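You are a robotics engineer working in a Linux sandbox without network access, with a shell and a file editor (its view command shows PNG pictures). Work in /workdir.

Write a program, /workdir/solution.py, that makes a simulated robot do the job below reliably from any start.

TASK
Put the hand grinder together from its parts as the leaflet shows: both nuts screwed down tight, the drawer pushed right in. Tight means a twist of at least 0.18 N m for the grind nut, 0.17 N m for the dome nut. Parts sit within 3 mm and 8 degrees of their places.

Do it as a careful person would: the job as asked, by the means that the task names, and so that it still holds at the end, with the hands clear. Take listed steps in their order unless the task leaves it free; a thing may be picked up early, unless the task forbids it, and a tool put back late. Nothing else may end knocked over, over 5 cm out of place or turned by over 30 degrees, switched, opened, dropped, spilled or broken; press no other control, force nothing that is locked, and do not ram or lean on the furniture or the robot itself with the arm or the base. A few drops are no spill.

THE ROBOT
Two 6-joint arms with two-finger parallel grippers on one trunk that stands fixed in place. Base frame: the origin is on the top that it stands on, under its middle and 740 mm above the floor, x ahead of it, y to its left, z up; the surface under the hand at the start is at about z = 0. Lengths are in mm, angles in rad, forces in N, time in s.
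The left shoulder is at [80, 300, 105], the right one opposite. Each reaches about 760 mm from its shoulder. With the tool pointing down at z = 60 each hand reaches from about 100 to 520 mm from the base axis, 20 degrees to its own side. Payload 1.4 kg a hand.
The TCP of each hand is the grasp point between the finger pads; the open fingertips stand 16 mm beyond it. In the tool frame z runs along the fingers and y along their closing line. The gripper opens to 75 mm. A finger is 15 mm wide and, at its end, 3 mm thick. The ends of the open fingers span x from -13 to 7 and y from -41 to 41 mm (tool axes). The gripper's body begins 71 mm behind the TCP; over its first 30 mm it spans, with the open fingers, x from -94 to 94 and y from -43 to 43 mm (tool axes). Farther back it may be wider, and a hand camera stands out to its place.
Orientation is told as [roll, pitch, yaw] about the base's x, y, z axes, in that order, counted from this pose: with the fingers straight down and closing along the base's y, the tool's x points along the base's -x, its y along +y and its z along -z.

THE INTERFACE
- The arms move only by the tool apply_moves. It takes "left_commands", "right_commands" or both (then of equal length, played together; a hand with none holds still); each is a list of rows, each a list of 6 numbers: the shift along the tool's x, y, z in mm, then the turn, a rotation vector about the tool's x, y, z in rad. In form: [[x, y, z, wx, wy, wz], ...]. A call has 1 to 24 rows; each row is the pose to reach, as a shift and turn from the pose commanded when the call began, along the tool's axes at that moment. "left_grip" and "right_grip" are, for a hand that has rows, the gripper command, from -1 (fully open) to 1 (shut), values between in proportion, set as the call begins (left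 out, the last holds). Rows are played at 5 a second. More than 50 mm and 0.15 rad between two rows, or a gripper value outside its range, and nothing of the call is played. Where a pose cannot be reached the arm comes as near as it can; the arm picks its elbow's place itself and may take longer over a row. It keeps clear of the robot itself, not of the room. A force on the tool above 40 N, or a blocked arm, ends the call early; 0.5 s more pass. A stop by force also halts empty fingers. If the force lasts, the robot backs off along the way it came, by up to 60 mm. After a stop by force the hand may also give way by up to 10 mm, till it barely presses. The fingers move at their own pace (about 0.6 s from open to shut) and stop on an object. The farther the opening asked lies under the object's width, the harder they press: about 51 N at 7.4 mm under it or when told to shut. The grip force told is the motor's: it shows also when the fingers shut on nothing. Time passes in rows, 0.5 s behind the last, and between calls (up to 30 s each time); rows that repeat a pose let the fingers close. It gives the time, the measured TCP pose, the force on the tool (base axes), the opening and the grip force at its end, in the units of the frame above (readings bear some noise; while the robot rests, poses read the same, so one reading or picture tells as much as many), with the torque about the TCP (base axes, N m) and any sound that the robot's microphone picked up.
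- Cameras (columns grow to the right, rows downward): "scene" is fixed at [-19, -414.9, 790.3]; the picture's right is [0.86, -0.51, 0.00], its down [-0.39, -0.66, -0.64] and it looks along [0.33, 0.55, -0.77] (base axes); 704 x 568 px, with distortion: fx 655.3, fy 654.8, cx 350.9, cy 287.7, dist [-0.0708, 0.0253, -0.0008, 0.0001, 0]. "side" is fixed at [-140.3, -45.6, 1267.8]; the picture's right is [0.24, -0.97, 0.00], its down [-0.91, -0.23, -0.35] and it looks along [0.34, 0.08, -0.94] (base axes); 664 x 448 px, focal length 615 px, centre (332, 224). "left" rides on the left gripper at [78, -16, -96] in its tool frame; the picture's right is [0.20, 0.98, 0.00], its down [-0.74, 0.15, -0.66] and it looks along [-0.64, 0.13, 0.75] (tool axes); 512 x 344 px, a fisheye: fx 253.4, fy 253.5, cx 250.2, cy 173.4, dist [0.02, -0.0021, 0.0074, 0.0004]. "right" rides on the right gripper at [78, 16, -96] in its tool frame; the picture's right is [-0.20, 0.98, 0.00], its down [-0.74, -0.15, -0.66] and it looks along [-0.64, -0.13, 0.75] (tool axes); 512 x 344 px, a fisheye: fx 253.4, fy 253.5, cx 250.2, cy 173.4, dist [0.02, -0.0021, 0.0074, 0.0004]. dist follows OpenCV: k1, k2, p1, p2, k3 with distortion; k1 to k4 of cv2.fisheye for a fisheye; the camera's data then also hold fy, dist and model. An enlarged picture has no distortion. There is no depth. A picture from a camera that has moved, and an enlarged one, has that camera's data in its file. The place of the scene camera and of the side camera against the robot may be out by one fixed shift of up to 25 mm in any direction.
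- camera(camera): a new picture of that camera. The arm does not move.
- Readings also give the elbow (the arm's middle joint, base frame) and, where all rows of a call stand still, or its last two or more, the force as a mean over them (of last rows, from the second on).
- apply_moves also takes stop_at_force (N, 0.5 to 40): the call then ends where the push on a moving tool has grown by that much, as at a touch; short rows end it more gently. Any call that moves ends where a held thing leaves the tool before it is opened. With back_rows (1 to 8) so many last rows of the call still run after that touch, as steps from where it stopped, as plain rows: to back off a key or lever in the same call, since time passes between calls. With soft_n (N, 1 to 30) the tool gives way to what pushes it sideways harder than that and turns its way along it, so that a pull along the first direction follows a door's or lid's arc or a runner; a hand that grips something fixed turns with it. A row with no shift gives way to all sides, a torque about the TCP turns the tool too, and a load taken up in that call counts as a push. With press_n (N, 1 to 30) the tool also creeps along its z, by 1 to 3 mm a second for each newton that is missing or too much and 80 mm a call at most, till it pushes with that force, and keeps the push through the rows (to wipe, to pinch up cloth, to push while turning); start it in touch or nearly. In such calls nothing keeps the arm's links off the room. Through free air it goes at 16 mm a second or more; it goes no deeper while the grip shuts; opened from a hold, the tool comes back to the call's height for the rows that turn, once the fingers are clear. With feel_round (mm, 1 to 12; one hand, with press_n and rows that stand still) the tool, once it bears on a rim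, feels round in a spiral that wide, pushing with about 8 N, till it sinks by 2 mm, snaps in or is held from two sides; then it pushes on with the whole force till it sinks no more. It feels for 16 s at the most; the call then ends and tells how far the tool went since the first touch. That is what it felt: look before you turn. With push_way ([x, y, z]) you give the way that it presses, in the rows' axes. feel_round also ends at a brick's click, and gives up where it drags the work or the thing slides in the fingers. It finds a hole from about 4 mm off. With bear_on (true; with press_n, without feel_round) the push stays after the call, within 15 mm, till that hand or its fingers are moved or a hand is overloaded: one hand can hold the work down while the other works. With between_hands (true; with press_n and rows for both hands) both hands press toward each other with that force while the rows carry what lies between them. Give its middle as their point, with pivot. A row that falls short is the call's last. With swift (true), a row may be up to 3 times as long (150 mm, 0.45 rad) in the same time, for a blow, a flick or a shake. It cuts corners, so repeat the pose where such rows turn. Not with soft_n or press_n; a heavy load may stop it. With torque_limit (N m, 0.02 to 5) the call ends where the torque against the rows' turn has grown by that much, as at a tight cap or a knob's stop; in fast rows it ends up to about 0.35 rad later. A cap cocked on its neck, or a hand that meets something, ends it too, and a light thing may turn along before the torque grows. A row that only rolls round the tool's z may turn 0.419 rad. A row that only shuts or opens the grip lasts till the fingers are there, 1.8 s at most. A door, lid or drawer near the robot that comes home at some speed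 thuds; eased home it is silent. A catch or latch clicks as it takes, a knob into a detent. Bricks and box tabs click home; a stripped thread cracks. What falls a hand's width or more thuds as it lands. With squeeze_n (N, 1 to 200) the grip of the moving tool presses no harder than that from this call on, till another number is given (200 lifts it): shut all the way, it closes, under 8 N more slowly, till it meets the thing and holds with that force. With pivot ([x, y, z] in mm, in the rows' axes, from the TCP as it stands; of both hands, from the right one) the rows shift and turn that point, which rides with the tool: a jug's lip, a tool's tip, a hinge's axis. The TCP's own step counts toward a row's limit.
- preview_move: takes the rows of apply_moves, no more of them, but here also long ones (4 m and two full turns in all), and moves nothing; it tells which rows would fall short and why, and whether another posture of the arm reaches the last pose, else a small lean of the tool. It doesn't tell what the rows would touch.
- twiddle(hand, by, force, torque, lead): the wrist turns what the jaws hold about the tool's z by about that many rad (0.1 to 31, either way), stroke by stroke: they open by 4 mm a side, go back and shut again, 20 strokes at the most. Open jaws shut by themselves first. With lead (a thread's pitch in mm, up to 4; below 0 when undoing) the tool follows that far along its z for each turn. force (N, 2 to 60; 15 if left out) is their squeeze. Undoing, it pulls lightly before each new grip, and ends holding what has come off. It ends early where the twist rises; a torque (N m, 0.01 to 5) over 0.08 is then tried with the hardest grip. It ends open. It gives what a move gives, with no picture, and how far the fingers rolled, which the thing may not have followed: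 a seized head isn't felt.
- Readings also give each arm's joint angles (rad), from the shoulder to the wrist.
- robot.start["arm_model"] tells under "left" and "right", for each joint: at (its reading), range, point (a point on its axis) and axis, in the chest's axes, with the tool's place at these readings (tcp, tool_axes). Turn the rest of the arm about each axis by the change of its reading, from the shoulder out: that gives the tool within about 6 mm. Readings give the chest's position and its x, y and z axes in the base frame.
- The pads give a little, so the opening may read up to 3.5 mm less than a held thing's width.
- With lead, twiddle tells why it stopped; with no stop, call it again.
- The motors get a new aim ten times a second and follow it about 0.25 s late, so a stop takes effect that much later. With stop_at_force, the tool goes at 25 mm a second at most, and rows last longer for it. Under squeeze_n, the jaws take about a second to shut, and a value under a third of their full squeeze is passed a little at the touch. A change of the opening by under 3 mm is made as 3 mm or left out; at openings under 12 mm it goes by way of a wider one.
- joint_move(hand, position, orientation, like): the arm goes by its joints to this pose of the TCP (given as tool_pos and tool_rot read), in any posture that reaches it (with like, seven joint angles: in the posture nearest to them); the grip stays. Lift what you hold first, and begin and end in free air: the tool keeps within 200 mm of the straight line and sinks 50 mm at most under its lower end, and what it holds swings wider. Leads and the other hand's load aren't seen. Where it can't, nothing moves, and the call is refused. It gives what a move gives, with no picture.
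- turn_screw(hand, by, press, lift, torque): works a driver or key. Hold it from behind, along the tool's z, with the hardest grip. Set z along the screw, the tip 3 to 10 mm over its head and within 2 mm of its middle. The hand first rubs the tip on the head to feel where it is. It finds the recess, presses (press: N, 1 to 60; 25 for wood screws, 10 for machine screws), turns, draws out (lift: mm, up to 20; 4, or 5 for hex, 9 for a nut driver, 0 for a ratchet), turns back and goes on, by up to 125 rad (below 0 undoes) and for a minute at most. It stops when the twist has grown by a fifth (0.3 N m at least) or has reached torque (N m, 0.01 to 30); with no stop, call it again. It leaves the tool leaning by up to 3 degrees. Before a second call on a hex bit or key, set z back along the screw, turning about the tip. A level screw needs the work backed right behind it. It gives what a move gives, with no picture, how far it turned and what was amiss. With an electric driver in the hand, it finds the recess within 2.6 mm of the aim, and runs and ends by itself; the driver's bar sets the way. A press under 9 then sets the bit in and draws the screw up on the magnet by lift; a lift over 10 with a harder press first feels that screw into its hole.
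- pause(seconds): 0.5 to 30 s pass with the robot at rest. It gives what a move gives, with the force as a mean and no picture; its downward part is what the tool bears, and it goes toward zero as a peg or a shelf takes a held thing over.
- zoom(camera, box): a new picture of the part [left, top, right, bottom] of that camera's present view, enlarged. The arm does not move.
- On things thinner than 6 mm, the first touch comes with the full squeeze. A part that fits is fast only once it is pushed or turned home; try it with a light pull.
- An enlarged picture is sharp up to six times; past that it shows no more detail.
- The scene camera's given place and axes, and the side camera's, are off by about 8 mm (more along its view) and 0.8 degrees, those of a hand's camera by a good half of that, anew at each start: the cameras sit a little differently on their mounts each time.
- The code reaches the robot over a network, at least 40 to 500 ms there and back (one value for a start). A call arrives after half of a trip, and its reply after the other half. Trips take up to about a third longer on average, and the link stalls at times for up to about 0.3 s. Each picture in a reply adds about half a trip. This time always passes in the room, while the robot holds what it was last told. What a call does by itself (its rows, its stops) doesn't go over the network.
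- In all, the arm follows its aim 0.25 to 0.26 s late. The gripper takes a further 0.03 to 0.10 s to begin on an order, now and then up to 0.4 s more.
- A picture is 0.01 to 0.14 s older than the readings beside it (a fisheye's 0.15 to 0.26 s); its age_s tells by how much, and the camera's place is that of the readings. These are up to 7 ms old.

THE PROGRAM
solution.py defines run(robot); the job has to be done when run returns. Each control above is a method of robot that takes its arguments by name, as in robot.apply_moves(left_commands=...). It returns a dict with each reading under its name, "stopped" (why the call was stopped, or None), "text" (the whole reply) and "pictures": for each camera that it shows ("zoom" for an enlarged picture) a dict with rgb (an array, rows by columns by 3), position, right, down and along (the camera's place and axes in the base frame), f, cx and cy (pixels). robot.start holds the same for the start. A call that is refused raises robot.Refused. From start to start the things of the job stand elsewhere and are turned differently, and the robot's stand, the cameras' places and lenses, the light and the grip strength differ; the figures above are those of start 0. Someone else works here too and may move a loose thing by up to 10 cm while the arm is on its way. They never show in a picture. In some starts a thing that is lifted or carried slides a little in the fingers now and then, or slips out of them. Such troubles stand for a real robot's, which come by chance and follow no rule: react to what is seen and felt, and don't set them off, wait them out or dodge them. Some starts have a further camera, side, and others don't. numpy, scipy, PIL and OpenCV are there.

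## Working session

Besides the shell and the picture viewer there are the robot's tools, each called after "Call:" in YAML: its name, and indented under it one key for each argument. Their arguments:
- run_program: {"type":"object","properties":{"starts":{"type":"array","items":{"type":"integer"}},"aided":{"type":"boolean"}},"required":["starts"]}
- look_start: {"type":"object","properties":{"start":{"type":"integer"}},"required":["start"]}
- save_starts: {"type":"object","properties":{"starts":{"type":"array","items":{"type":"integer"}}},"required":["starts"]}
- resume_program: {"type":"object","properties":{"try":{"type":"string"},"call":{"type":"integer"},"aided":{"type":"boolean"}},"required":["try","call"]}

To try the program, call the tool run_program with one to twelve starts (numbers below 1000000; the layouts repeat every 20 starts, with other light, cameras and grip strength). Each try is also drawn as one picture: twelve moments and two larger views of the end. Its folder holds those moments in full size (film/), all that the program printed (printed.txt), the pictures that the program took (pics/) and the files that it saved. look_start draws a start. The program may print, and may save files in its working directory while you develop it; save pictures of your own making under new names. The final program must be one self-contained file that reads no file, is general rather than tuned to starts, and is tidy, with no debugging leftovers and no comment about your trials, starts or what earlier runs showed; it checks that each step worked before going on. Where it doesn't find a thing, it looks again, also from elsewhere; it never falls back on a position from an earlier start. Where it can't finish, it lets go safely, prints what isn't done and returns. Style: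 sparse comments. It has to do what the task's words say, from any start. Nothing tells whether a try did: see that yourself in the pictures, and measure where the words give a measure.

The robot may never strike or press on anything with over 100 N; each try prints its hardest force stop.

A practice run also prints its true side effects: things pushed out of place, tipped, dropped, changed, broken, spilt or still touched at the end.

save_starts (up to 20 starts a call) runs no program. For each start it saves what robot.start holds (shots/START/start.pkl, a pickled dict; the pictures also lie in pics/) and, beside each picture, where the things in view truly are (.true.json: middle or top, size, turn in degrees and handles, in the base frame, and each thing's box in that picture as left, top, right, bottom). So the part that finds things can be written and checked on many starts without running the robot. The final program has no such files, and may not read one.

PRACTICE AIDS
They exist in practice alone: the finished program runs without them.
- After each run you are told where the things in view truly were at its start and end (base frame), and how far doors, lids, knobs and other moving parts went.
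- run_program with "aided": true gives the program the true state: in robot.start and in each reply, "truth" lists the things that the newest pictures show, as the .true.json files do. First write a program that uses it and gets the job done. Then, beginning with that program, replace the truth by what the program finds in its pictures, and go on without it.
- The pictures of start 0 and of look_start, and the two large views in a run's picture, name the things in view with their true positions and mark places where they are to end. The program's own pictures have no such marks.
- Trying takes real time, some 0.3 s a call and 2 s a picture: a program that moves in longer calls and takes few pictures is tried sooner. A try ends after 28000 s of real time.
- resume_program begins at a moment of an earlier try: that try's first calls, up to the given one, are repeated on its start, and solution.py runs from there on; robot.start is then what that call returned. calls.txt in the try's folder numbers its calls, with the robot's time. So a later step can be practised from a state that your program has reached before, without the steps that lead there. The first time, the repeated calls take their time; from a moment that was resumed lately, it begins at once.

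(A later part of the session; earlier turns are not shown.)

View /workdir/runs/001_start0/pics/001_zoom.png

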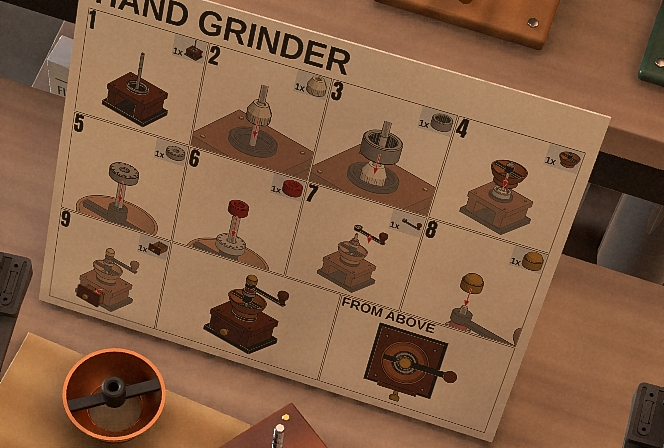

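View /workdir/runs/001_start0/pics/006_zoom.png

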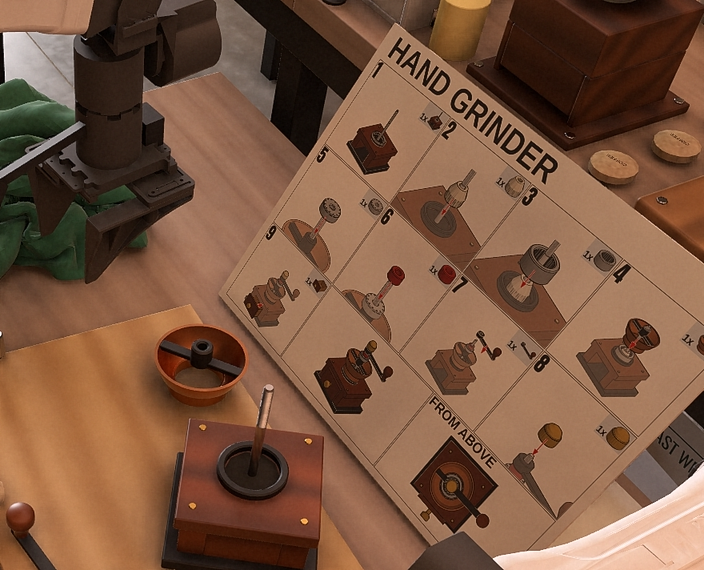

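View /workdir/runs/001_start0/pics/002_zoom.png

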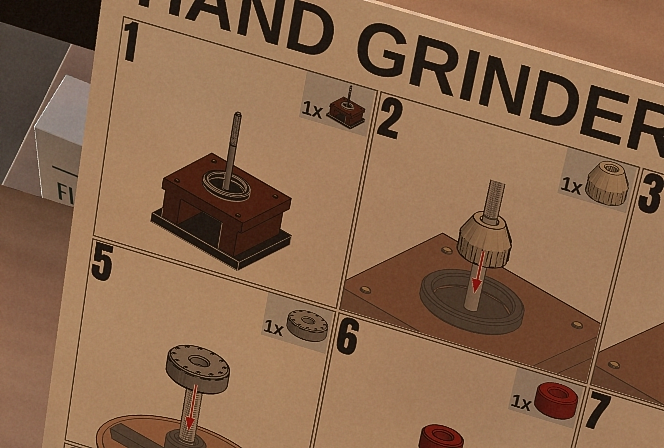

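View /workdir/runs/001_start0/pics/003_zoom.png

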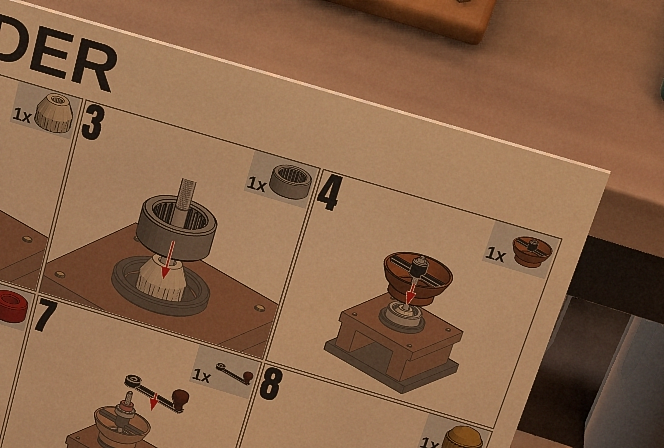

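View /workdir/runs/001_start0/pics/004_zoom.png

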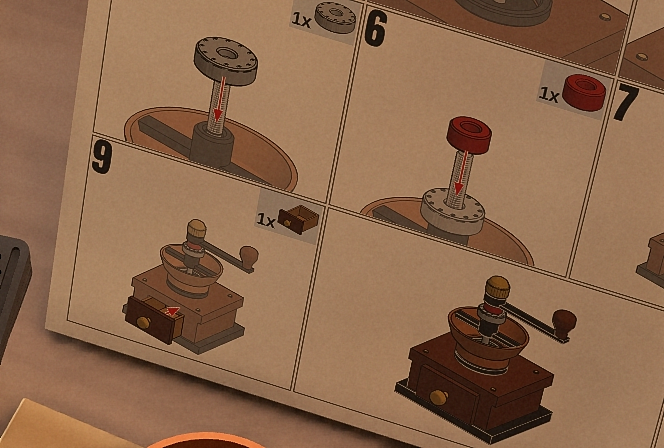

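View /workdir/runs/001_start0/pics/005_zoom.png

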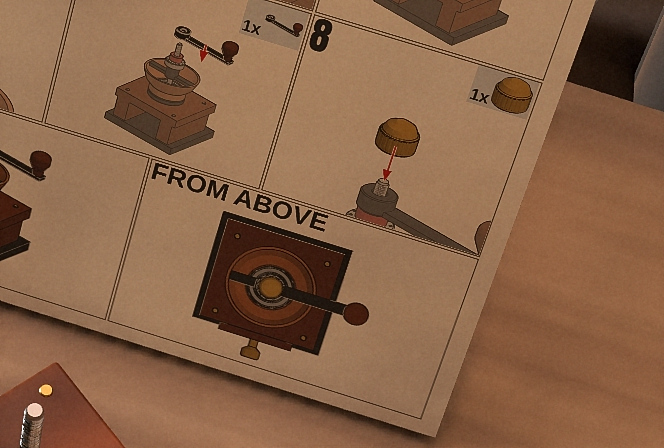

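View /workdir/runs/001_start0/pics/011_zoom.png

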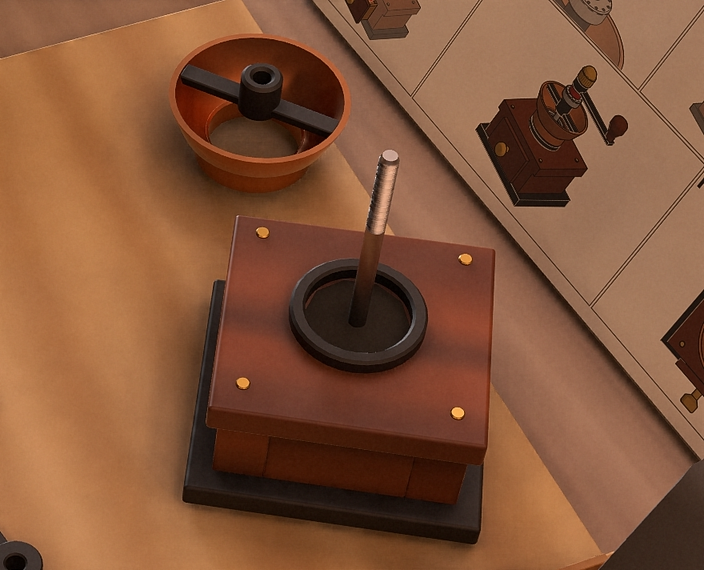

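View /workdir/runs/001_start0/pics/012_zoom.png

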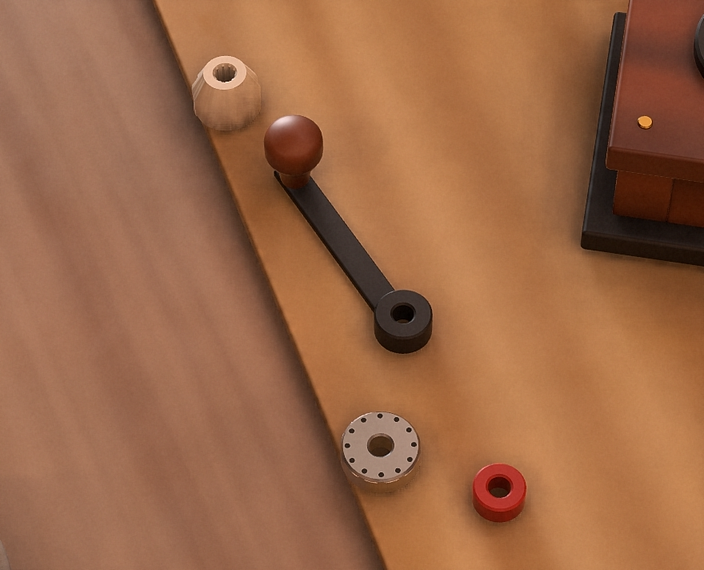

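View /workdir/runs/001_start0/pics/013_zoom.png

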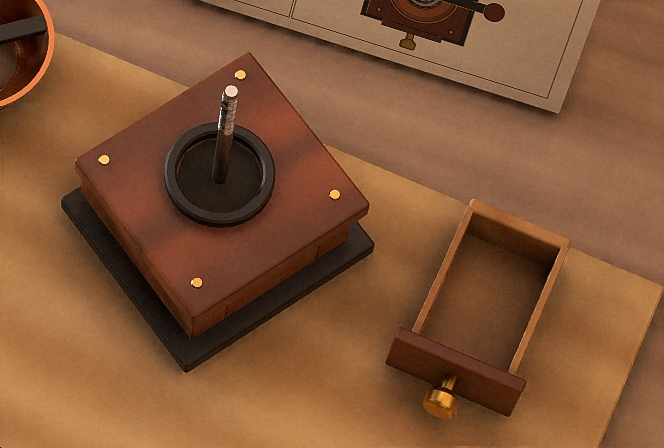

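```bash
cd /workdir; cat shots/1/pics/000_scene.true.json; echo; python3 - <<'EOF'
import pickle, json, numpy as np
from PIL import Image
for i in range(20):
    s = pickle.load(open(f'shots/{i}/start.pkl','rb'))
    print('---',i, list(s['pictures']), s['left_tool_pos'], s['right_tool_pos'], s['pictures']['scene']['position'], s['pictures']['scene']['along'], s['pictures']['scene']['rgb'].shape, s['pictures']['scene']['f'], s['chest position'])
    t = json.load(open(f'shots/{i}/pics/000_scene.true.json'))
    t = t if isinstance(t,list) else t.get('things',t)
    for o in t:
        print('   ', o['name'], o.get('centre'), o.get('size'), o.get('yaw'), o.get('tilt'))
EOF
```

```text
{"time_s": 0.0, "things": [{"name": "hand grinder body", "centre": [390.0, 163.0, 93.0], "size": [126.0, 119.0, 166.0], "yaw": 24.0, "tilt": 0, "foot_top_z": [10.0, 176.0], "box": [283, 261, 363, 357]}, {"name": "cone burr", "centre": [464.0, 359.0, 14.0], "size": [29.0, 28.0, 22.0], "yaw": -92.0, "tilt": 90, "foot_top_z": [-6.0, 34.0], "box": [278, 275, 293, 289]}, {"name": "ring burr", "centre": [226.0, 167.0, 20.0], "size": [44.0, 44.0, 20.0], "yaw": -160.0, "tilt": 0, "foot_top_z": [10.0, 30.0], "box": [246, 354, 270, 377]}, {"name": "copper hopper", "centre": [259.0, 383.0, 36.0], "size": [87.0, 87.0, 52.0], "yaw": -59.0, "tilt": 0, "foot_top_z": [10.0, 62.0], "box": [181, 288, 224, 323]}, {"name": "lock ring", "centre": [279.0, 62.0, 15.0], "size": [20.0, 20.0, 10.0], "yaw": -94.0, "tilt": 0, "foot_top_z": [10.0, 20.0], "box": [313, 374, 323, 385]}, {"name": "hand grinder crank", "centre": [182.0, 39.0, 18.0], "size": [108.0, 24.0, 36.0], "yaw": -80.0, "tilt": 0, "foot_top_z": [0.0, 36.0], "box": [261, 400, 313, 431]}, {"name": "hand grinder drawer", "centre": [383.0, -21.0, 31.0], "size":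 [72.0, 117.0, 41.0], "yaw": 126.0, "tilt": 0, "foot_top_z": [10.0, 51.0], "box": [372, 344, 413, 398]}, {"name": "grind nut", "centre": [246.0, 103.0, 15.0], "size": [30.0, 29.0, 10.0], "yaw": 22.0, "tilt": 0, "foot_top_z": [10.0, 20.0], "box": [281, 371, 298, 385]}, {"name": "dome nut", "centre": [280.0, -81.0, 20.0], "size": [24.0, 24.0, 20.0], "yaw": 62.0, "tilt": 0, "foot_top_z": [10.0, 30.0], "box": [370, 408, 385, 424]}, {"name": "grinder parts board", "centre": [320.0, 169.0, 5.0], "size": [500.0, 280.0, 10.0], "yaw": -85.0, "tilt": 0, "foot_top_z": [0.0, 10.0], "box": [168, 275, 426, 449]}, {"name": "grinder leaflet", "centre": [588.0, 194.0, 133.0], "size": [420.0, 193.0, 265.0], "yaw": -85.0, "tilt": 0, "foot_top_z": [0.0, 265.0], "box": [279, 151, 489, 343]}, {"name": "green staff t-shirt", "centre": [335.0, 626.0, 40.0], "corners": [[241.0, 730.0, 13.0], [248.0, 508.0, 21.0], [431.0, 512.0, 3.0], [368.0, 749.0, 58.0]], "top_z": 130.0, "own_corners": [[410.0, 525.0, 2.0], [214.0, 629.0, 2.0], [222.0, 613.0, 19.0], [387.0, 633.0, 1.0]], "lies_open": 0.14, "neck": [257.0, 674.0, 11.0], "box": [109, 214, 232, 293]}, {"name": "label roll", "centre": [768.0, 528.0, 189.0], "size": [48.0, 48.0, 57.0], "yaw": 95.0, "tilt": 0, "foot_top_z": [160.0, 217.0], "box": [320, 136, 339, 154]}]}
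--- 0 ['scene', 'right', 'left', 'side'] [394.1, 296.7, 115.0] [397.9, -296.1, 119.0] [ -19.  -414.9  790.3] [ 0.3287  0.5523 -0.7661] (568, 704, 3) 655.3 [0.1, -0.0, 105.0]
    hand grinder body [395.0, 14.0, 93.0] [126.0, 119.0, 166.0] 139.0 0
    cone burr [224.0, 151.0, 21.0] [29.0, 28.0, 22.0] 167.0 0
    ring burr [305.0, 310.0, 17.0] [44.0, 44.0, 20.0] 61.0 23
    copper hopper [458.0, 165.0, 36.0] [87.0, 87.0, 52.0] 120.0 0
    lock ring [220.0, -65.0, 15.0] [20.0, 20.0, 10.0] -154.0 0
    hand grinder crank [228.0, 59.0, 28.0] [108.0, 24.0, 36.0] 90.0 0
    hand grinder drawer [371.0, -134.0, 31.0] [72.0, 117.0, 41.0] -101.0 0
    grind nut [191.0, -27.0, 15.0] [30.0, 29.0, 10.0] 0.0 0
    dome nut [198.0, -176.0, 20.0] [24.0, 24.0, 20.0] 154.0 0
    green staff t-shirt [462.0, 492.0, 40.0] None None None
    grinder parts board [333.0, 42.0, 5.0] [500.0, 280.0, 10.0] -101.0 0
    grinder leaflet [629.0, 44.0, 133.0] [420.0, 193.0, 265.0] -95.0 0
--- 1 ['scene', 'right', 'left', 'side'] [395.7, 296.9, 120.2] [396.0, -296.6, 121.7] [-399.4 -682.5  844.3] [ 0.6107  0.588  -0.5303] (568, 704, 3) 709.1 [-0.0, 0.2, 105.1]
    hand grinder body [390.0, 163.0, 93.0] [126.0, 119.0, 166.0] 24.0 0
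    cone burr [464.0, 359.0, 14.0] [29.0, 28.0, 22.0] -92.0 90
    ring burr [226.0, 167.0, 20.0] [44.0, 44.0, 20.0] -160.0 0
    copper hopper [259.0, 383.0, 36.0] [87.0, 87.0, 52.0] -59.0 0
    lock ring [279.0, 62.0, 15.0] [20.0, 20.0, 10.0] -94.0 0
    hand grinder crank [182.0, 39.0, 18.0] [108.0, 24.0, 36.0] -80.0 0
    hand grinder drawer [383.0, -21.0, 31.0] [72.0, 117.0, 41.0] 126.0 0
    grind nut [246.0, 103.0, 15.0] [30.0, 29.0, 10.0] 22.0 0
    dome nut [280.0, -81.0, 20.0] [24.0, 24.0, 20.0] 62.0 0
    grinder parts board [320.0, 169.0, 5.0] [500.0, 280.0, 10.0] -85.0 0
    grinder leaflet [588.0, 194.0, 133.0] [420.0, 193.0, 265.0] -85.0 0
    green staff t-shirt [335.0, 626.0, 40.0] None None None
    label roll [768.0, 528.0, 189.0] [48.0, 48.0, 57.0] 95.0 0
--- 2 ['scene', 'right', 'left', 'side'] [398.1, 296.1, 103.3] [398.6, -296.4, 118.4] [828.1 158.8 751.9] [-0.6417 -0.2214 -0.7343] (568, 704, 3) 657.8 [0.1, -0.1, 104.9]
    hand grinder body [368.0, -41.0, 93.0] [126.0, 119.0, 166.0] -91.0 0
    cone burr [304.0, 135.0, 21.0] [29.0, 28.0, 22.0] -152.0 0
    ring burr [309.0, 223.0, 16.0] [44.0, 44.0, 20.0] 144.0 19
    copper hopper [415.0, 89.0, 36.0] [87.0, 87.0, 52.0] -96.0 0
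    lock ring [176.0, 16.0, 5.0] [20.0, 20.0, 10.0] 162.0 0
    hand grinder crank [225.0, -17.0, 28.0] [108.0, 24.0, 36.0] 75.0 0
    hand grinder drawer [412.0, -229.0, 31.0] [72.0, 117.0, 41.0] 142.0 0
    grind nut [182.0, -130.0, 12.0] [30.0, 29.0, 10.0] 71.0 34
    dome nut [278.0, -275.0, 20.0] [24.0, 24.0, 20.0] 28.0 0
    green staff t-shirt [399.0, 412.0, 40.0] None None None
    grinder parts board [330.0, -40.0, 5.0] [500.0, 280.0, 10.0] -91.0 0
    grinder leaflet [602.0, -63.0, 133.0] [420.0, 193.0, 265.0] -92.0 0
    label roll [817.0, 264.0, 189.0] [48.0, 48.0, 57.0] 89.0 0
--- 3 ['scene', 'right', 'left', 'side'] [398.5, 296.1, 111.4] [398.2, -296.1, 117.5] [ 836.8 -278.2 1152.8] [-0.4473  0.2893 -0.8463] (568, 704, 3) 709.1 [-0.3, -0.1, 104.9]
    hand grinder body [384.0, 58.0, 93.0] [126.0, 119.0, 166.0] 163.0 0
    cone burr [147.0, 273.0, 16.0] [29.0, 28.0, 22.0] 70.0 25
    ring burr [188.0, 8.0, 20.0] [44.0, 44.0, 20.0] 110.0 0
    copper hopper [380.0, 239.0, 36.0] [87.0, 87.0, 52.0] -138.0 0
    lock ring [246.0, 110.0, 15.0] [20.0, 20.0, 10.0] -115.0 0
    hand grinder crank [303.0, -110.0, 28.0] [108.0, 24.0, 36.0] -84.0 0
    hand grinder drawer [409.0, -108.0, 31.0] [72.0, 117.0, 41.0] -84.0 0
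    grind nut [123.0, 4.0, 5.0] [30.0, 29.0, 10.0] -39.0 0
    dome nut [147.0, -175.0, 11.0] [24.0, 24.0, 20.0] -119.0 89
    green staff t-shirt [333.0, 533.0, 40.0] None None None
    grinder leaflet [588.0, 114.0, 133.0] [420.0, 193.0, 265.0] -87.0 0
    grinder parts board [323.0, 50.0, 5.0] [500.0, 280.0, 10.0] -84.0 0
    coffee filter bag [793.0, 211.0, 168.0] [42.0, 40.0, 15.0] 108.0 0
--- 4 ['scene', 'right', 'left', 'side'] [396.3, 296.1, 111.5] [397.9, -296.6, 117.5] [781.6 107.8 745.8] [-0.6223 -0.1749 -0.763 ] (568, 704, 3) 623.3 [-0.1, -0.1, 105.1]
    hand grinder body [338.0, 36.0, 93.0] [126.0, 119.0, 166.0] -97.0 0
    cone burr [303.0, 251.0, 21.0] [29.0, 28.0, 22.0] -53.0 0
    ring burr [218.0, 180.0, 20.0] [44.0, 44.0, 20.0] -91.0 0
    copper hopper [433.0, 230.0, 36.0] [87.0, 87.0, 52.0] 170.0 0
    lock ring [235.0, 71.0, 15.0] [20.0, 20.0, 10.0] -174.0 0
    hand grinder crank [125.0, 16.0, 13.0] [108.0, 24.0, 36.0] 86.0 76
    hand grinder drawer [351.0, -132.0, 31.0] [72.0, 117.0, 41.0] -97.0 0
    grind nut [234.0, -38.0, 15.0] [30.0, 29.0, 10.0] 154.0 0
    dome nut [234.0, -194.0, 20.0] [24.0, 24.0, 20.0] 43.0 0
    green staff t-shirt [408.0, 474.0, 40.0] None None None
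    grinder parts board [300.0, 40.0, 5.0] [500.0, 280.0, 10.0] -97.0 0
    grinder leaflet [570.0, 0.0, 133.0] [420.0, 193.0, 265.0] -96.0 0
--- 5 ['scene', 'right', 'left', 'side'] [397.0, 296.6, 118.9] [397.9, -296.2, 118.6] [869.6  84.3 658.7] [-0.7415 -0.0937 -0.6644] (568, 704, 3) 642.7 [-0.1, 0.1, 105.1]
    hand grinder body [384.0, 21.0, 93.0] [126.0, 119.0, 166.0] -85.0 0
    cone burr [331.0, 252.0, 21.0] [29.0, 28.0, 22.0] -78.0 0
    ring burr [249.0, 7.0, 20.0] [44.0, 44.0, 20.0] 43.0 0
    copper hopper [424.0, 227.0, 36.0] [87.0, 87.0, 52.0] -85.0 0
    lock ring [311.0, 120.0, 15.0] [20.0, 20.0, 10.0] 36.0 0
    hand grinder crank [313.0, -190.0, 28.0] [108.0, 24.0, 36.0] 81.0 0
    hand grinder drawer [431.0, -141.0, 31.0] [72.0, 117.0, 41.0] -85.0 0
    grind nut [255.0, -92.0, 15.0] [30.0, 29.0, 10.0] -85.0 0
    dome nut [228.0, -182.0, 20.0] [24.0, 24.0, 20.0] 118.0 0
    green staff t-shirt [349.0, 478.0, 40.0] None None None
    grinder parts board [346.0, 17.0, 5.0] [500.0, 280.0, 10.0] -85.0 0
    grinder leaflet [623.0, 18.0, 133.0] [420.0, 193.0, 265.0] -83.0 0
--- 6 ['scene', 'right', 'left', 'side'] [397.9, 296.5, 112.5] [398.8, -296.3, 118.4] [-180.9  376.2  773.4] [ 0.4874 -0.4941 -0.7199] (568, 704, 3) 709.1 [0.1, -0.1, 105.2]
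    hand grinder body [391.0, 33.0, 93.0] [126.0, 119.0, 166.0] 87.0 0
    cone burr [268.0, 24.0, 21.0] [29.0, 28.0, 22.0] -110.0 0
    ring burr [205.0, 146.0, 20.0] [44.0, 44.0, 20.0] 13.0 0
    copper hopper [276.0, -91.0, 36.0] [87.0, 87.0, 52.0] 97.0 0
    lock ring [163.0, 11.0, 5.0] [20.0, 20.0, 10.0] -88.0 0
    hand grinder crank [270.0, 203.0, 28.0] [108.0, 24.0, 36.0] 100.0 0
    hand grinder drawer [425.0, -136.0, 31.0] [72.0, 117.0, 41.0] 35.0 0
    grind nut [192.0, -37.0, 15.0] [30.0, 29.0, 10.0] 141.0 0
    dome nut [239.0, -174.0, 20.0] [24.0, 24.0, 20.0] -166.0 0
    green staff t-shirt [324.0, 455.0, 40.0] None None None
    grinder parts board [318.0, -3.0, 5.0] [500.0, 280.0, 10.0] -83.0 0
    grinder leaflet [591.0, -15.0, 133.0] [420.0, 193.0, 265.0] -82.0 0
    label printer cover [758.0, 471.0, 246.0] None None None
    coffee filter bag [786.0, 134.0, 168.0] [42.0, 40.0, 15.0] 108.0 0
--- 7 ['scene', 'right', 'left', 'side'] [399.3, 297.0, 111.3] [397.5, -296.5, 118.4] [-126.6 -409.3  769.7] [ 0.4204  0.56   -0.7139] (568, 704, 3) 656.8 [-0.1, -0.0, 105.0]
    hand grinder body [434.0, 13.0, 93.0] [126.0, 119.0, 166.0] -108.0 0
    cone burr [222.0, -36.0, 21.0] [29.0, 28.0, 22.0] 148.0 0
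    ring burr [244.0, 275.0, 20.0] [44.0, 44.0, 20.0] 109.0 0
    copper hopper [388.0, 239.0, 36.0] [87.0, 87.0, 52.0] 36.0 0
    lock ring [234.0, 116.0, 15.0] [20.0, 20.0, 10.0] -109.0 0
    hand grinder crank [250.0, 32.0, 28.0] [108.0, 24.0, 36.0] -31.0 0
    hand grinder drawer [406.0, -119.0, 31.0] [72.0, 117.0, 41.0] -96.0 0
    grind nut [283.0, -53.0, 15.0] [30.0, 29.0, 10.0] 54.0 0
    dome nut [200.0, -144.0, 20.0] [24.0, 24.0, 20.0] 128.0 0
    green staff t-shirt [472.0, 498.0, 40.0] None None None
    grinder parts board [353.0, 52.0, 5.0] [500.0, 280.0, 10.0] -96.0 0
    grinder leaflet [632.0, 21.0, 133.0] [420.0, 193.0, 265.0] -97.0 0
--- 8 ['scene', 'right', 'left', 'side'] [397.8, 298.5, 117.4] [398.1, -296.5, 116.9] [ -41.7 -314.6  831.1] [ 0.3838  0.4361 -0.8139] (568, 704, 3) 697.9 [0.0, 0.1, 105.1]
    hand grinder body [395.0, 67.0, 93.0] [126.0, 119.0, 166.0] -94.0 0
    cone burr [385.0, 269.0, 21.0] [29.0, 28.0, 22.0] 103.0 0
    ring burr [257.0, 97.0, 20.0] [44.0, 44.0, 20.0] -3.0 0
    copper hopper [267.0, 308.0, 36.0] [87.0, 87.0, 52.0] 125.0 0
    lock ring [253.0, 3.0, 15.0] [20.0, 20.0, 10.0] 11.0 0
    hand grinder crank [428.0, 163.0, 28.0] [108.0, 24.0, 36.0] -9.0 0
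    hand grinder drawer [397.0, -124.0, 31.0] [72.0, 117.0, 41.0] 18.0 0
    grind nut [192.0, -7.0, 5.0] [30.0, 29.0, 10.0] 104.0 0
    dome nut [189.0, -139.0, 14.0] [24.0, 24.0, 20.0] -97.0 34
    green staff t-shirt [434.0, 511.0, 40.0] None None None
    grinder parts board [357.0, 70.0, 5.0] [500.0, 280.0, 10.0] -94.0 0
    grinder leaflet [622.0, 32.0, 133.0] [420.0, 193.0, 265.0] -93.0 0
--- 9 ['scene', 'right', 'left', 'side'] [398.7, 296.0, 123.3] [400.2, -297.1, 129.6] [-214.   117.2  869.6] [ 0.5014 -0.0224 -0.8649] (568, 704, 3) 612.1 [0.2, -0.1, 105.1]
    hand grinder body [344.0, 45.0, 93.0] [126.0, 119.0, 166.0] -38.0 0
    cone burr [467.0, 332.0, 16.0] [29.0, 28.0, 22.0] -66.0 27
    ring burr [368.0, 223.0, 20.0] [44.0, 44.0, 20.0] -107.0 0
    copper hopper [530.0, 175.0, 36.0] [87.0, 87.0, 52.0] -65.0 0
    lock ring [77.0, 54.0, 10.0] [20.0, 20.0, 10.0] -94.0 51
    hand grinder crank [265.0, 175.0, 28.0] [108.0, 24.0, 36.0] 22.0 0
    hand grinder drawer [254.0, -74.0, 31.0] [72.0, 117.0, 41.0] -53.0 0
    grind nut [199.0, 109.0, 15.0] [30.0, 29.0, 10.0] -123.0 0
    dome nut [115.0, -38.0, 20.0] [24.0, 24.0, 20.0] -160.0 0
    grinder leaflet [506.0, -98.0, 133.0] [420.0, 193.0, 265.0] -135.0 0
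    grinder parts board [333.0, 93.0, 5.0] [500.0, 280.0, 10.0] -136.0 0
    green staff t-shirt [700.0, 367.0, 40.0] None None None
    coffee filter bag [726.0, -195.0, 168.0] [42.0, 40.0, 15.0] 56.0 0
    coffee filter bag [778.0, -248.0, 168.0] [42.0, 40.0, 15.0] 50.0 0
    coffee dripper [711.0, -355.0, 356.0] [136.0, 129.0, 91.0] 44.0 0
    coffee filter bag [830.0, -302.0, 168.0] [42.0, 40.0, 15.0] 28.0 0
--- 10 ['scene', 'right', 'left', 'side'] [398.1, 296.4, 126.1] [294.1, -376.4, 132.5] [-190.8 -208.9  922.6] [ 0.4761  0.3861 -0.7901] (568, 704, 3) 709.1 [-0.1, -0.1, 105.0]
    hand grinder body [387.0, 105.0, 93.0] [126.0, 119.0, 166.0] 135.0 0
    cone burr [367.0, 426.0, 11.0] [29.0, 28.0, 22.0] 27.0 180
    ring burr [288.0, 293.0, 15.0] [44.0, 44.0, 20.0] -76.0 17
    copper hopper [536.0, 198.0, 36.0] [87.0, 87.0, 52.0] -16.0 0
    lock ring [320.0, 216.0, 15.0] [20.0, 20.0, 10.0] -107.0 0
    hand grinder crank [212.0, 117.0, 28.0] [108.0, 24.0, 36.0] 129.0 0
    hand grinder drawer [298.0, -31.0, 31.0] [72.0, 117.0, 41.0] 61.0 0
    grind nut [273.0, 189.0, 15.0] [30.0, 29.0, 10.0] -179.0 0
    dome nut [182.0, 8.0, 20.0] [24.0, 24.0, 20.0] 127.0 0
    grinder parts board [376.0, 154.0, 5.0] [500.0, 280.0, 10.0] -130.0 0
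    grinder leaflet [493.0, -128.0, 133.0] [420.0, 193.0, 265.0] -132.0 0
    green staff t-shirt [724.0, 449.0, 40.0] None None None
--- 11 ['scene', 'right', 'left', 'side'] [399.2, 296.2, 108.3] [398.3, -296.3, 117.5] [ -84.5 -384.2  792.5] [ 0.3837  0.5229 -0.7612] (568, 704, 3) 632.4 [0.2, 0.1, 105.0]
    hand grinder body [439.0, 20.0, 93.0] [126.0, 119.0, 166.0] -87.0 0
    cone burr [240.0, 177.0, 21.0] [29.0, 28.0, 22.0] 100.0 0
    ring burr [226.0, 238.0, 20.0] [44.0, 44.0, 20.0] -30.0 0
    copper hopper [211.0, 84.0, 36.0] [87.0, 87.0, 52.0] 56.0 0
    lock ring [264.0, -60.0, 15.0] [20.0, 20.0, 10.0] 140.0 0
    hand grinder crank [442.0, 154.0, 28.0] [108.0, 24.0, 36.0] 161.0 0
    hand grinder drawer [418.0, -119.0, 31.0] [72.0, 117.0, 41.0] -88.0 0
    grind nut [286.0, -4.0, 15.0] [30.0, 29.0, 10.0] -12.0 0
    dome nut [173.0, -150.0, 11.0] [24.0, 24.0, 20.0] 104.0 149
    green staff t-shirt [402.0, 467.0, 40.0] None None None
    grinder parts board [341.0, 43.0, 5.0] [500.0, 280.0, 10.0] -88.0 0
    grinder leaflet [614.0, 13.0, 133.0] [420.0, 193.0, 265.0] -90.0 0
    label roll [824.0, 329.0, 189.0] [48.0, 48.0, 57.0] 90.0 0
--- 12 ['scene', 'right', 'left', 'side'] [396.8, 296.3, 112.3] [398.4, -295.8, 118.5] [ 885.5 -147.3  671.5] [-0.7113  0.2686 -0.6495] (568, 704, 3) 687.6 [0.1, 0.1, 105.1]
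    hand grinder body [382.0, 20.0, 93.0] [126.0, 119.0, 166.0] 170.0 0
    cone burr [219.0, 159.0, 21.0] [29.0, 28.0, 22.0] -94.0 0
    ring burr [299.0, 255.0, 20.0] [44.0, 44.0, 20.0] 123.0 0
    copper hopper [388.0, 168.0, 36.0] [87.0, 87.0, 52.0] -94.0 0
    lock ring [259.0, 4.0, 15.0] [20.0, 20.0, 10.0] 51.0 0
    hand grinder crank [192.0, -158.0, 28.0] [108.0, 24.0, 36.0] -6.0 0
    hand grinder drawer [378.0, -151.0, 31.0] [72.0, 117.0, 41.0] -139.0 0
    grind nut [242.0, -83.0, 15.0] [30.0, 29.0, 10.0] -24.0 0
    dome nut [246.0, -206.0, 20.0] [24.0, 24.0, 20.0] -94.0 0
    green staff t-shirt [411.0, 442.0, 40.0] None None None
    grinder leaflet [603.0, 92.0, 133.0] [420.0, 193.0, 265.0] -91.0 0
    grinder parts board [326.0, 12.0, 5.0] [500.0, 280.0, 10.0] -94.0 0
    label roll [831.0, 298.0, 189.0] [48.0, 48.0, 57.0] 89.0 0
--- 13 ['scene', 'right', 'left', 'side'] [397.9, 296.2, 112.0] [398.3, -296.3, 118.2] [-173.7 -309.9  815.2] [ 0.4676  0.4254 -0.7748] (568, 704, 3) 616.5 [0.0, -0.1, 105.2]
    hand grinder body [383.0, 98.0, 93.0] [126.0, 119.0, 166.0] -15.0 0
    cone burr [366.0, 323.0, 21.0] [29.0, 28.0, 22.0] 59.0 0
    ring burr [284.0, 252.0, 20.0] [44.0, 44.0, 20.0] 19.0 0
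    copper hopper [380.0, 237.0, 36.0] [87.0, 87.0, 52.0] -91.0 0
    lock ring [166.0, -123.0, 5.0] [20.0, 20.0, 10.0] 8.0 0
    hand grinder crank [181.0, -8.0, 28.0] [108.0, 24.0, 36.0] -161.0 12
    hand grinder drawer [397.0, -124.0, 31.0] [72.0, 117.0, 41.0] -167.0 0
    grind nut [275.0, 28.0, 15.0] [30.0, 29.0, 10.0] 92.0 0
    dome nut [240.0, -160.0, 20.0] [24.0, 24.0, 20.0] -119.0 0
    green staff t-shirt [392.0, 519.0, 40.0] None None None
    grinder parts board [326.0, 78.0, 5.0] [500.0, 280.0, 10.0] -91.0 0
    grinder leaflet [590.0, 11.0, 133.0] [420.0, 193.0, 265.0] -93.0 0
    label roll [811.0, 372.0, 189.0] [48.0, 48.0, 57.0] 89.0 0
    coffee filter bag [806.0, 139.0, 168.0] [42.0, 40.0, 15.0] 100.0 0
--- 14 ['scene', 'right', 'left', 'side'] [397.5, 296.5, 102.9] [399.7, -296.4, 118.9] [606.5 216.9 852.6] [-0.3978 -0.2645 -0.8786] (568, 704, 3) 660.3 [-0.2, -0.1, 105.1]
    hand grinder body [419.0, 69.0, 93.0] [126.0, 119.0, 166.0] -83.0 0
    cone burr [324.0, 96.0, 21.0] [29.0, 28.0, 22.0] 161.0 0
    ring burr [152.0, 163.0, 15.0] [44.0, 44.0, 20.0] -110.0 16
    copper hopper [345.0, 196.0, 36.0] [87.0, 87.0, 52.0] -79.0 0
    lock ring [240.0, 70.0, 15.0] [20.0, 20.0, 10.0] -63.0 0
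    hand grinder crank [308.0, -172.0, 28.0] [108.0, 24.0, 36.0] -84.0 0
    hand grinder drawer [401.0, -138.0, 31.0] [72.0, 117.0, 41.0] -102.0 0
    grind nut [208.0, -59.0, 15.0] [30.0, 29.0, 10.0] -28.0 0
    dome nut [219.0, -225.0, 20.0] [24.0, 24.0, 20.0] 53.0 0
    green staff t-shirt [341.0, 445.0, 40.0] None None None
    grinder parts board [327.0, -12.0, 5.0] [500.0, 280.0, 10.0] -84.0 0
    grinder leaflet [600.0, -5.0, 133.0] [420.0, 193.0, 265.0] -84.0 0
    label printer cover [775.0, 454.0, 246.0] None None None
--- 15 ['scene', 'right', 'left', 'side'] [398.0, 296.6, 107.3] [399.6, -296.2, 115.7] [-141.5 -458.7  816.1] [ 0.4056  0.5833 -0.7038] (568, 704, 3) 709.1 [0.1, 0.1, 104.9]
    hand grinder body [358.0, 114.0, 93.0] [126.0, 119.0, 166.0] -1.0 0
    cone burr [180.0, -87.0, 21.0] [29.0, 28.0, 22.0] -108.0 0
    ring burr [244.0, 112.0, 20.0] [44.0, 44.0, 20.0] 114.0 0
    copper hopper [220.0, 305.0, 36.0] [87.0, 87.0, 52.0] 83.0 0
    lock ring [179.0, 61.0, 15.0] [20.0, 20.0, 10.0] -15.0 0
    hand grinder crank [270.0, -77.0, 28.0] [108.0, 24.0, 36.0] -94.0 0
    hand grinder drawer [363.0, -117.0, 31.0] [72.0, 117.0, 41.0] 75.0 0
    grind nut [164.0, -14.0, 13.0] [30.0, 29.0, 10.0] -108.0 41
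    dome nut [201.0, -134.0, 20.0] [24.0, 24.0, 20.0] -94.0 0
    grinder leaflet [614.0, 173.0, 133.0] [420.0, 193.0, 265.0] -96.0 0
    green staff t-shirt [447.0, 532.0, 40.0] None None None
    grinder parts board [315.0, 77.0, 5.0] [500.0, 280.0, 10.0] -94.0 0
--- 16 ['scene', 'right', 'left', 'side'] [397.7, 295.9, 112.1] [398.6, -295.7, 118.4] [-190.4 -508.8 1148.1] [ 0.3748  0.4588 -0.8056] (568, 704, 3) 709.1 [0.0, 0.1, 105.0]
    hand grinder body [370.0, 90.0, 93.0] [126.0, 119.0, 166.0] -88.0 0
    cone burr [328.0, 187.0, 21.0] [29.0, 28.0, 22.0] 23.0 0
    ring burr [398.0, 222.0, 20.0] [44.0, 44.0, 20.0] -168.0 0
    copper hopper [249.0, 110.0, 36.0] [87.0, 87.0, 52.0] -94.0 0
    lock ring [216.0, 34.0, 15.0] [20.0, 20.0, 10.0] 133.0 0
    hand grinder crank [234.0, 255.0, 28.0] [108.0, 24.0, 36.0] 5.0 0
    hand grinder drawer [394.0, -60.0, 31.0] [72.0, 117.0, 41.0] 2.0 0
    grind nut [280.0, -4.0, 15.0] [30.0, 29.0, 10.0] 158.0 0
    dome nut [183.0, -124.0, 14.0] [24.0, 24.0, 20.0] 91.0 27
    grinder parts board [332.0, 89.0, 5.0] [500.0, 280.0, 10.0] -88.0 0
    green staff t-shirt [414.0, 535.0, 40.0] None None None
    grinder leaflet [613.0, 76.0, 133.0] [420.0, 193.0, 265.0] -92.0 0
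    label roll [832.0, 385.0, 189.0] [48.0, 48.0, 57.0] 88.0 0
--- 17 ['scene', 'right', 'left', 'side'] [396.8, 296.3, 112.4] [398.8, -296.6, 118.3] [845.5 167.  664. ] [-0.6937 -0.2776 -0.6646] (568, 704, 3) 639.5 [-0.1, -0.0, 105.2]
    hand grinder body [363.0, -5.0, 93.0] [126.0, 119.0, 166.0] -82.0 0
    cone burr [263.0, -25.0, 21.0] [29.0, 28.0, 22.0] 173.0 0
    ring burr [238.0, 147.0, 20.0] [44.0, 44.0, 20.0] 85.0 0
    copper hopper [399.0, 211.0, 36.0] [87.0, 87.0, 52.0] -169.0 0
    lock ring [276.0, -189.0, 15.0] [20.0, 20.0, 10.0] 159.0 0
    hand grinder crank [312.0, -171.0, 28.0] [108.0, 24.0, 36.0] -82.0 0
    hand grinder drawer [418.0, -164.0, 31.0] [72.0, 117.0, 41.0] -82.0 0
    grind nut [194.0, -72.0, 15.0] [30.0, 29.0, 10.0] 55.0 0
    dome nut [256.0, -240.0, 20.0] [24.0, 24.0, 20.0] -82.0 0
    green staff t-shirt [338.0, 461.0, 40.0] None None None
    grinder parts board [325.0, -11.0, 5.0] [500.0, 280.0, 10.0] -82.0 0
    grinder leaflet [600.0, -8.0, 133.0] [420.0, 193.0, 265.0] -82.0 0
    label roll [772.0, 370.0, 189.0] [48.0, 48.0, 57.0] 96.0 0
    coffee filter bag [798.0, 139.0, 168.0] [42.0, 40.0, 15.0] 108.0 0
    label printer cover [772.0, 476.0, 246.0] None None None
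--- 18 ['scene', 'right', 'left', 'side'] [397.2, 296.7, 106.9] [399.2, -295.9, 115.1] [720.7 -19.1 806.8] [-0.559   0.0637 -0.8267] (568, 704, 3) 615.7 [0.1, -0.1, 105.1]
    hand grinder body [344.0, 57.0, 93.0] [126.0, 119.0, 166.0] 9.0 0
    cone burr [196.0, 134.0, 21.0] [29.0, 28.0, 22.0] 26.0 0
    ring burr [283.0, 221.0, 20.0] [44.0, 44.0, 20.0] -153.0 0
    copper hopper [204.0, -99.0, 36.0] [87.0, 87.0, 52.0] -24.0 0
    lock ring [228.0, 63.0, 15.0] [20.0, 20.0, 10.0] 137.0 0
    hand grinder crank [293.0, -133.0, 28.0] [108.0, 24.0, 36.0] -90.0 0
    hand grinder drawer [399.0, -117.0, 31.0] [72.0, 117.0, 41.0] 126.0 0
    grind nut [206.0, 9.0, 15.0] [30.0, 29.0, 10.0] -160.0 0
    dome nut [201.0, -197.0, 20.0] [24.0, 24.0, 20.0] -21.0 0
    green staff t-shirt [372.0, 486.0, 40.0] None None None
    grinder parts board [328.0, 24.0, 5.0] [500.0, 280.0, 10.0] -90.0 0
    grinder leaflet [598.0, -13.0, 133.0] [420.0, 193.0, 265.0] -89.0 0
    coffee filter bag [810.0, 134.0, 168.0] [42.0, 40.0, 15.0] 104.0 0
--- 19 ['scene', 'right', 'left', 'side'] [397.9, 296.2, 101.4] [398.4, -296.1, 118.3] [ 713.2 -133.9  800.9] [-0.5202  0.2172 -0.826 ] (568, 704, 3) 553.5 [0.1, 0.1, 105.0]
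    hand grinder body [362.0, 4.0, 93.0] [126.0, 119.0, 166.0] -175.0 0
    cone burr [200.0, 132.0, 16.0] [29.0, 28.0, 22.0] -105.0 24
    ring burr [242.0, 225.0, 20.0] [44.0, 44.0, 20.0] 98.0 0
    copper hopper [372.0, 156.0, 36.0] [87.0, 87.0, 52.0] -98.0 0
    lock ring [238.0, 1.0, 15.0] [20.0, 20.0, 10.0] -178.0 0
    hand grinder crank [298.0, -147.0, 28.0] [108.0, 24.0, 36.0] -94.0 0
    hand grinder drawer [403.0, -163.0, 31.0] [72.0, 117.0, 41.0] -94.0 0
    grind nut [207.0, -87.0, 15.0] [30.0, 29.0, 10.0] -85.0 0
    dome nut [254.0, -186.0, 20.0] [24.0, 24.0, 20.0] 120.0 0
    green staff t-shirt [428.0, 449.0, 40.0] None None None
    grinder parts board [345.0, 7.0, 5.0] [500.0, 280.0, 10.0] -94.0 0
    grinder leaflet [617.0, -8.0, 133.0] [420.0, 193.0, 265.0] -90.0 0
```

```bash
cd /workdir; python3 - <<'EOF'
import pickle, numpy as np
from PIL import Image
for k in range(0,20,6):
    ims=[]
    for i in range(k,min(k+6,20)):
        s = pickle.load(open(f'shots/{i}/start.pkl','rb'))
        ims.append(Image.fromarray(s['pictures']['scene']['rgb']))
    W=Image.new('RGB',(704*3,568*2))
    for j,im in enumerate(ims): W.paste(im,((j%3)*704,(j//3)*568))
    W.save(f'pics/mont{k}.png')
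EOF
```

```text
(no output)
```

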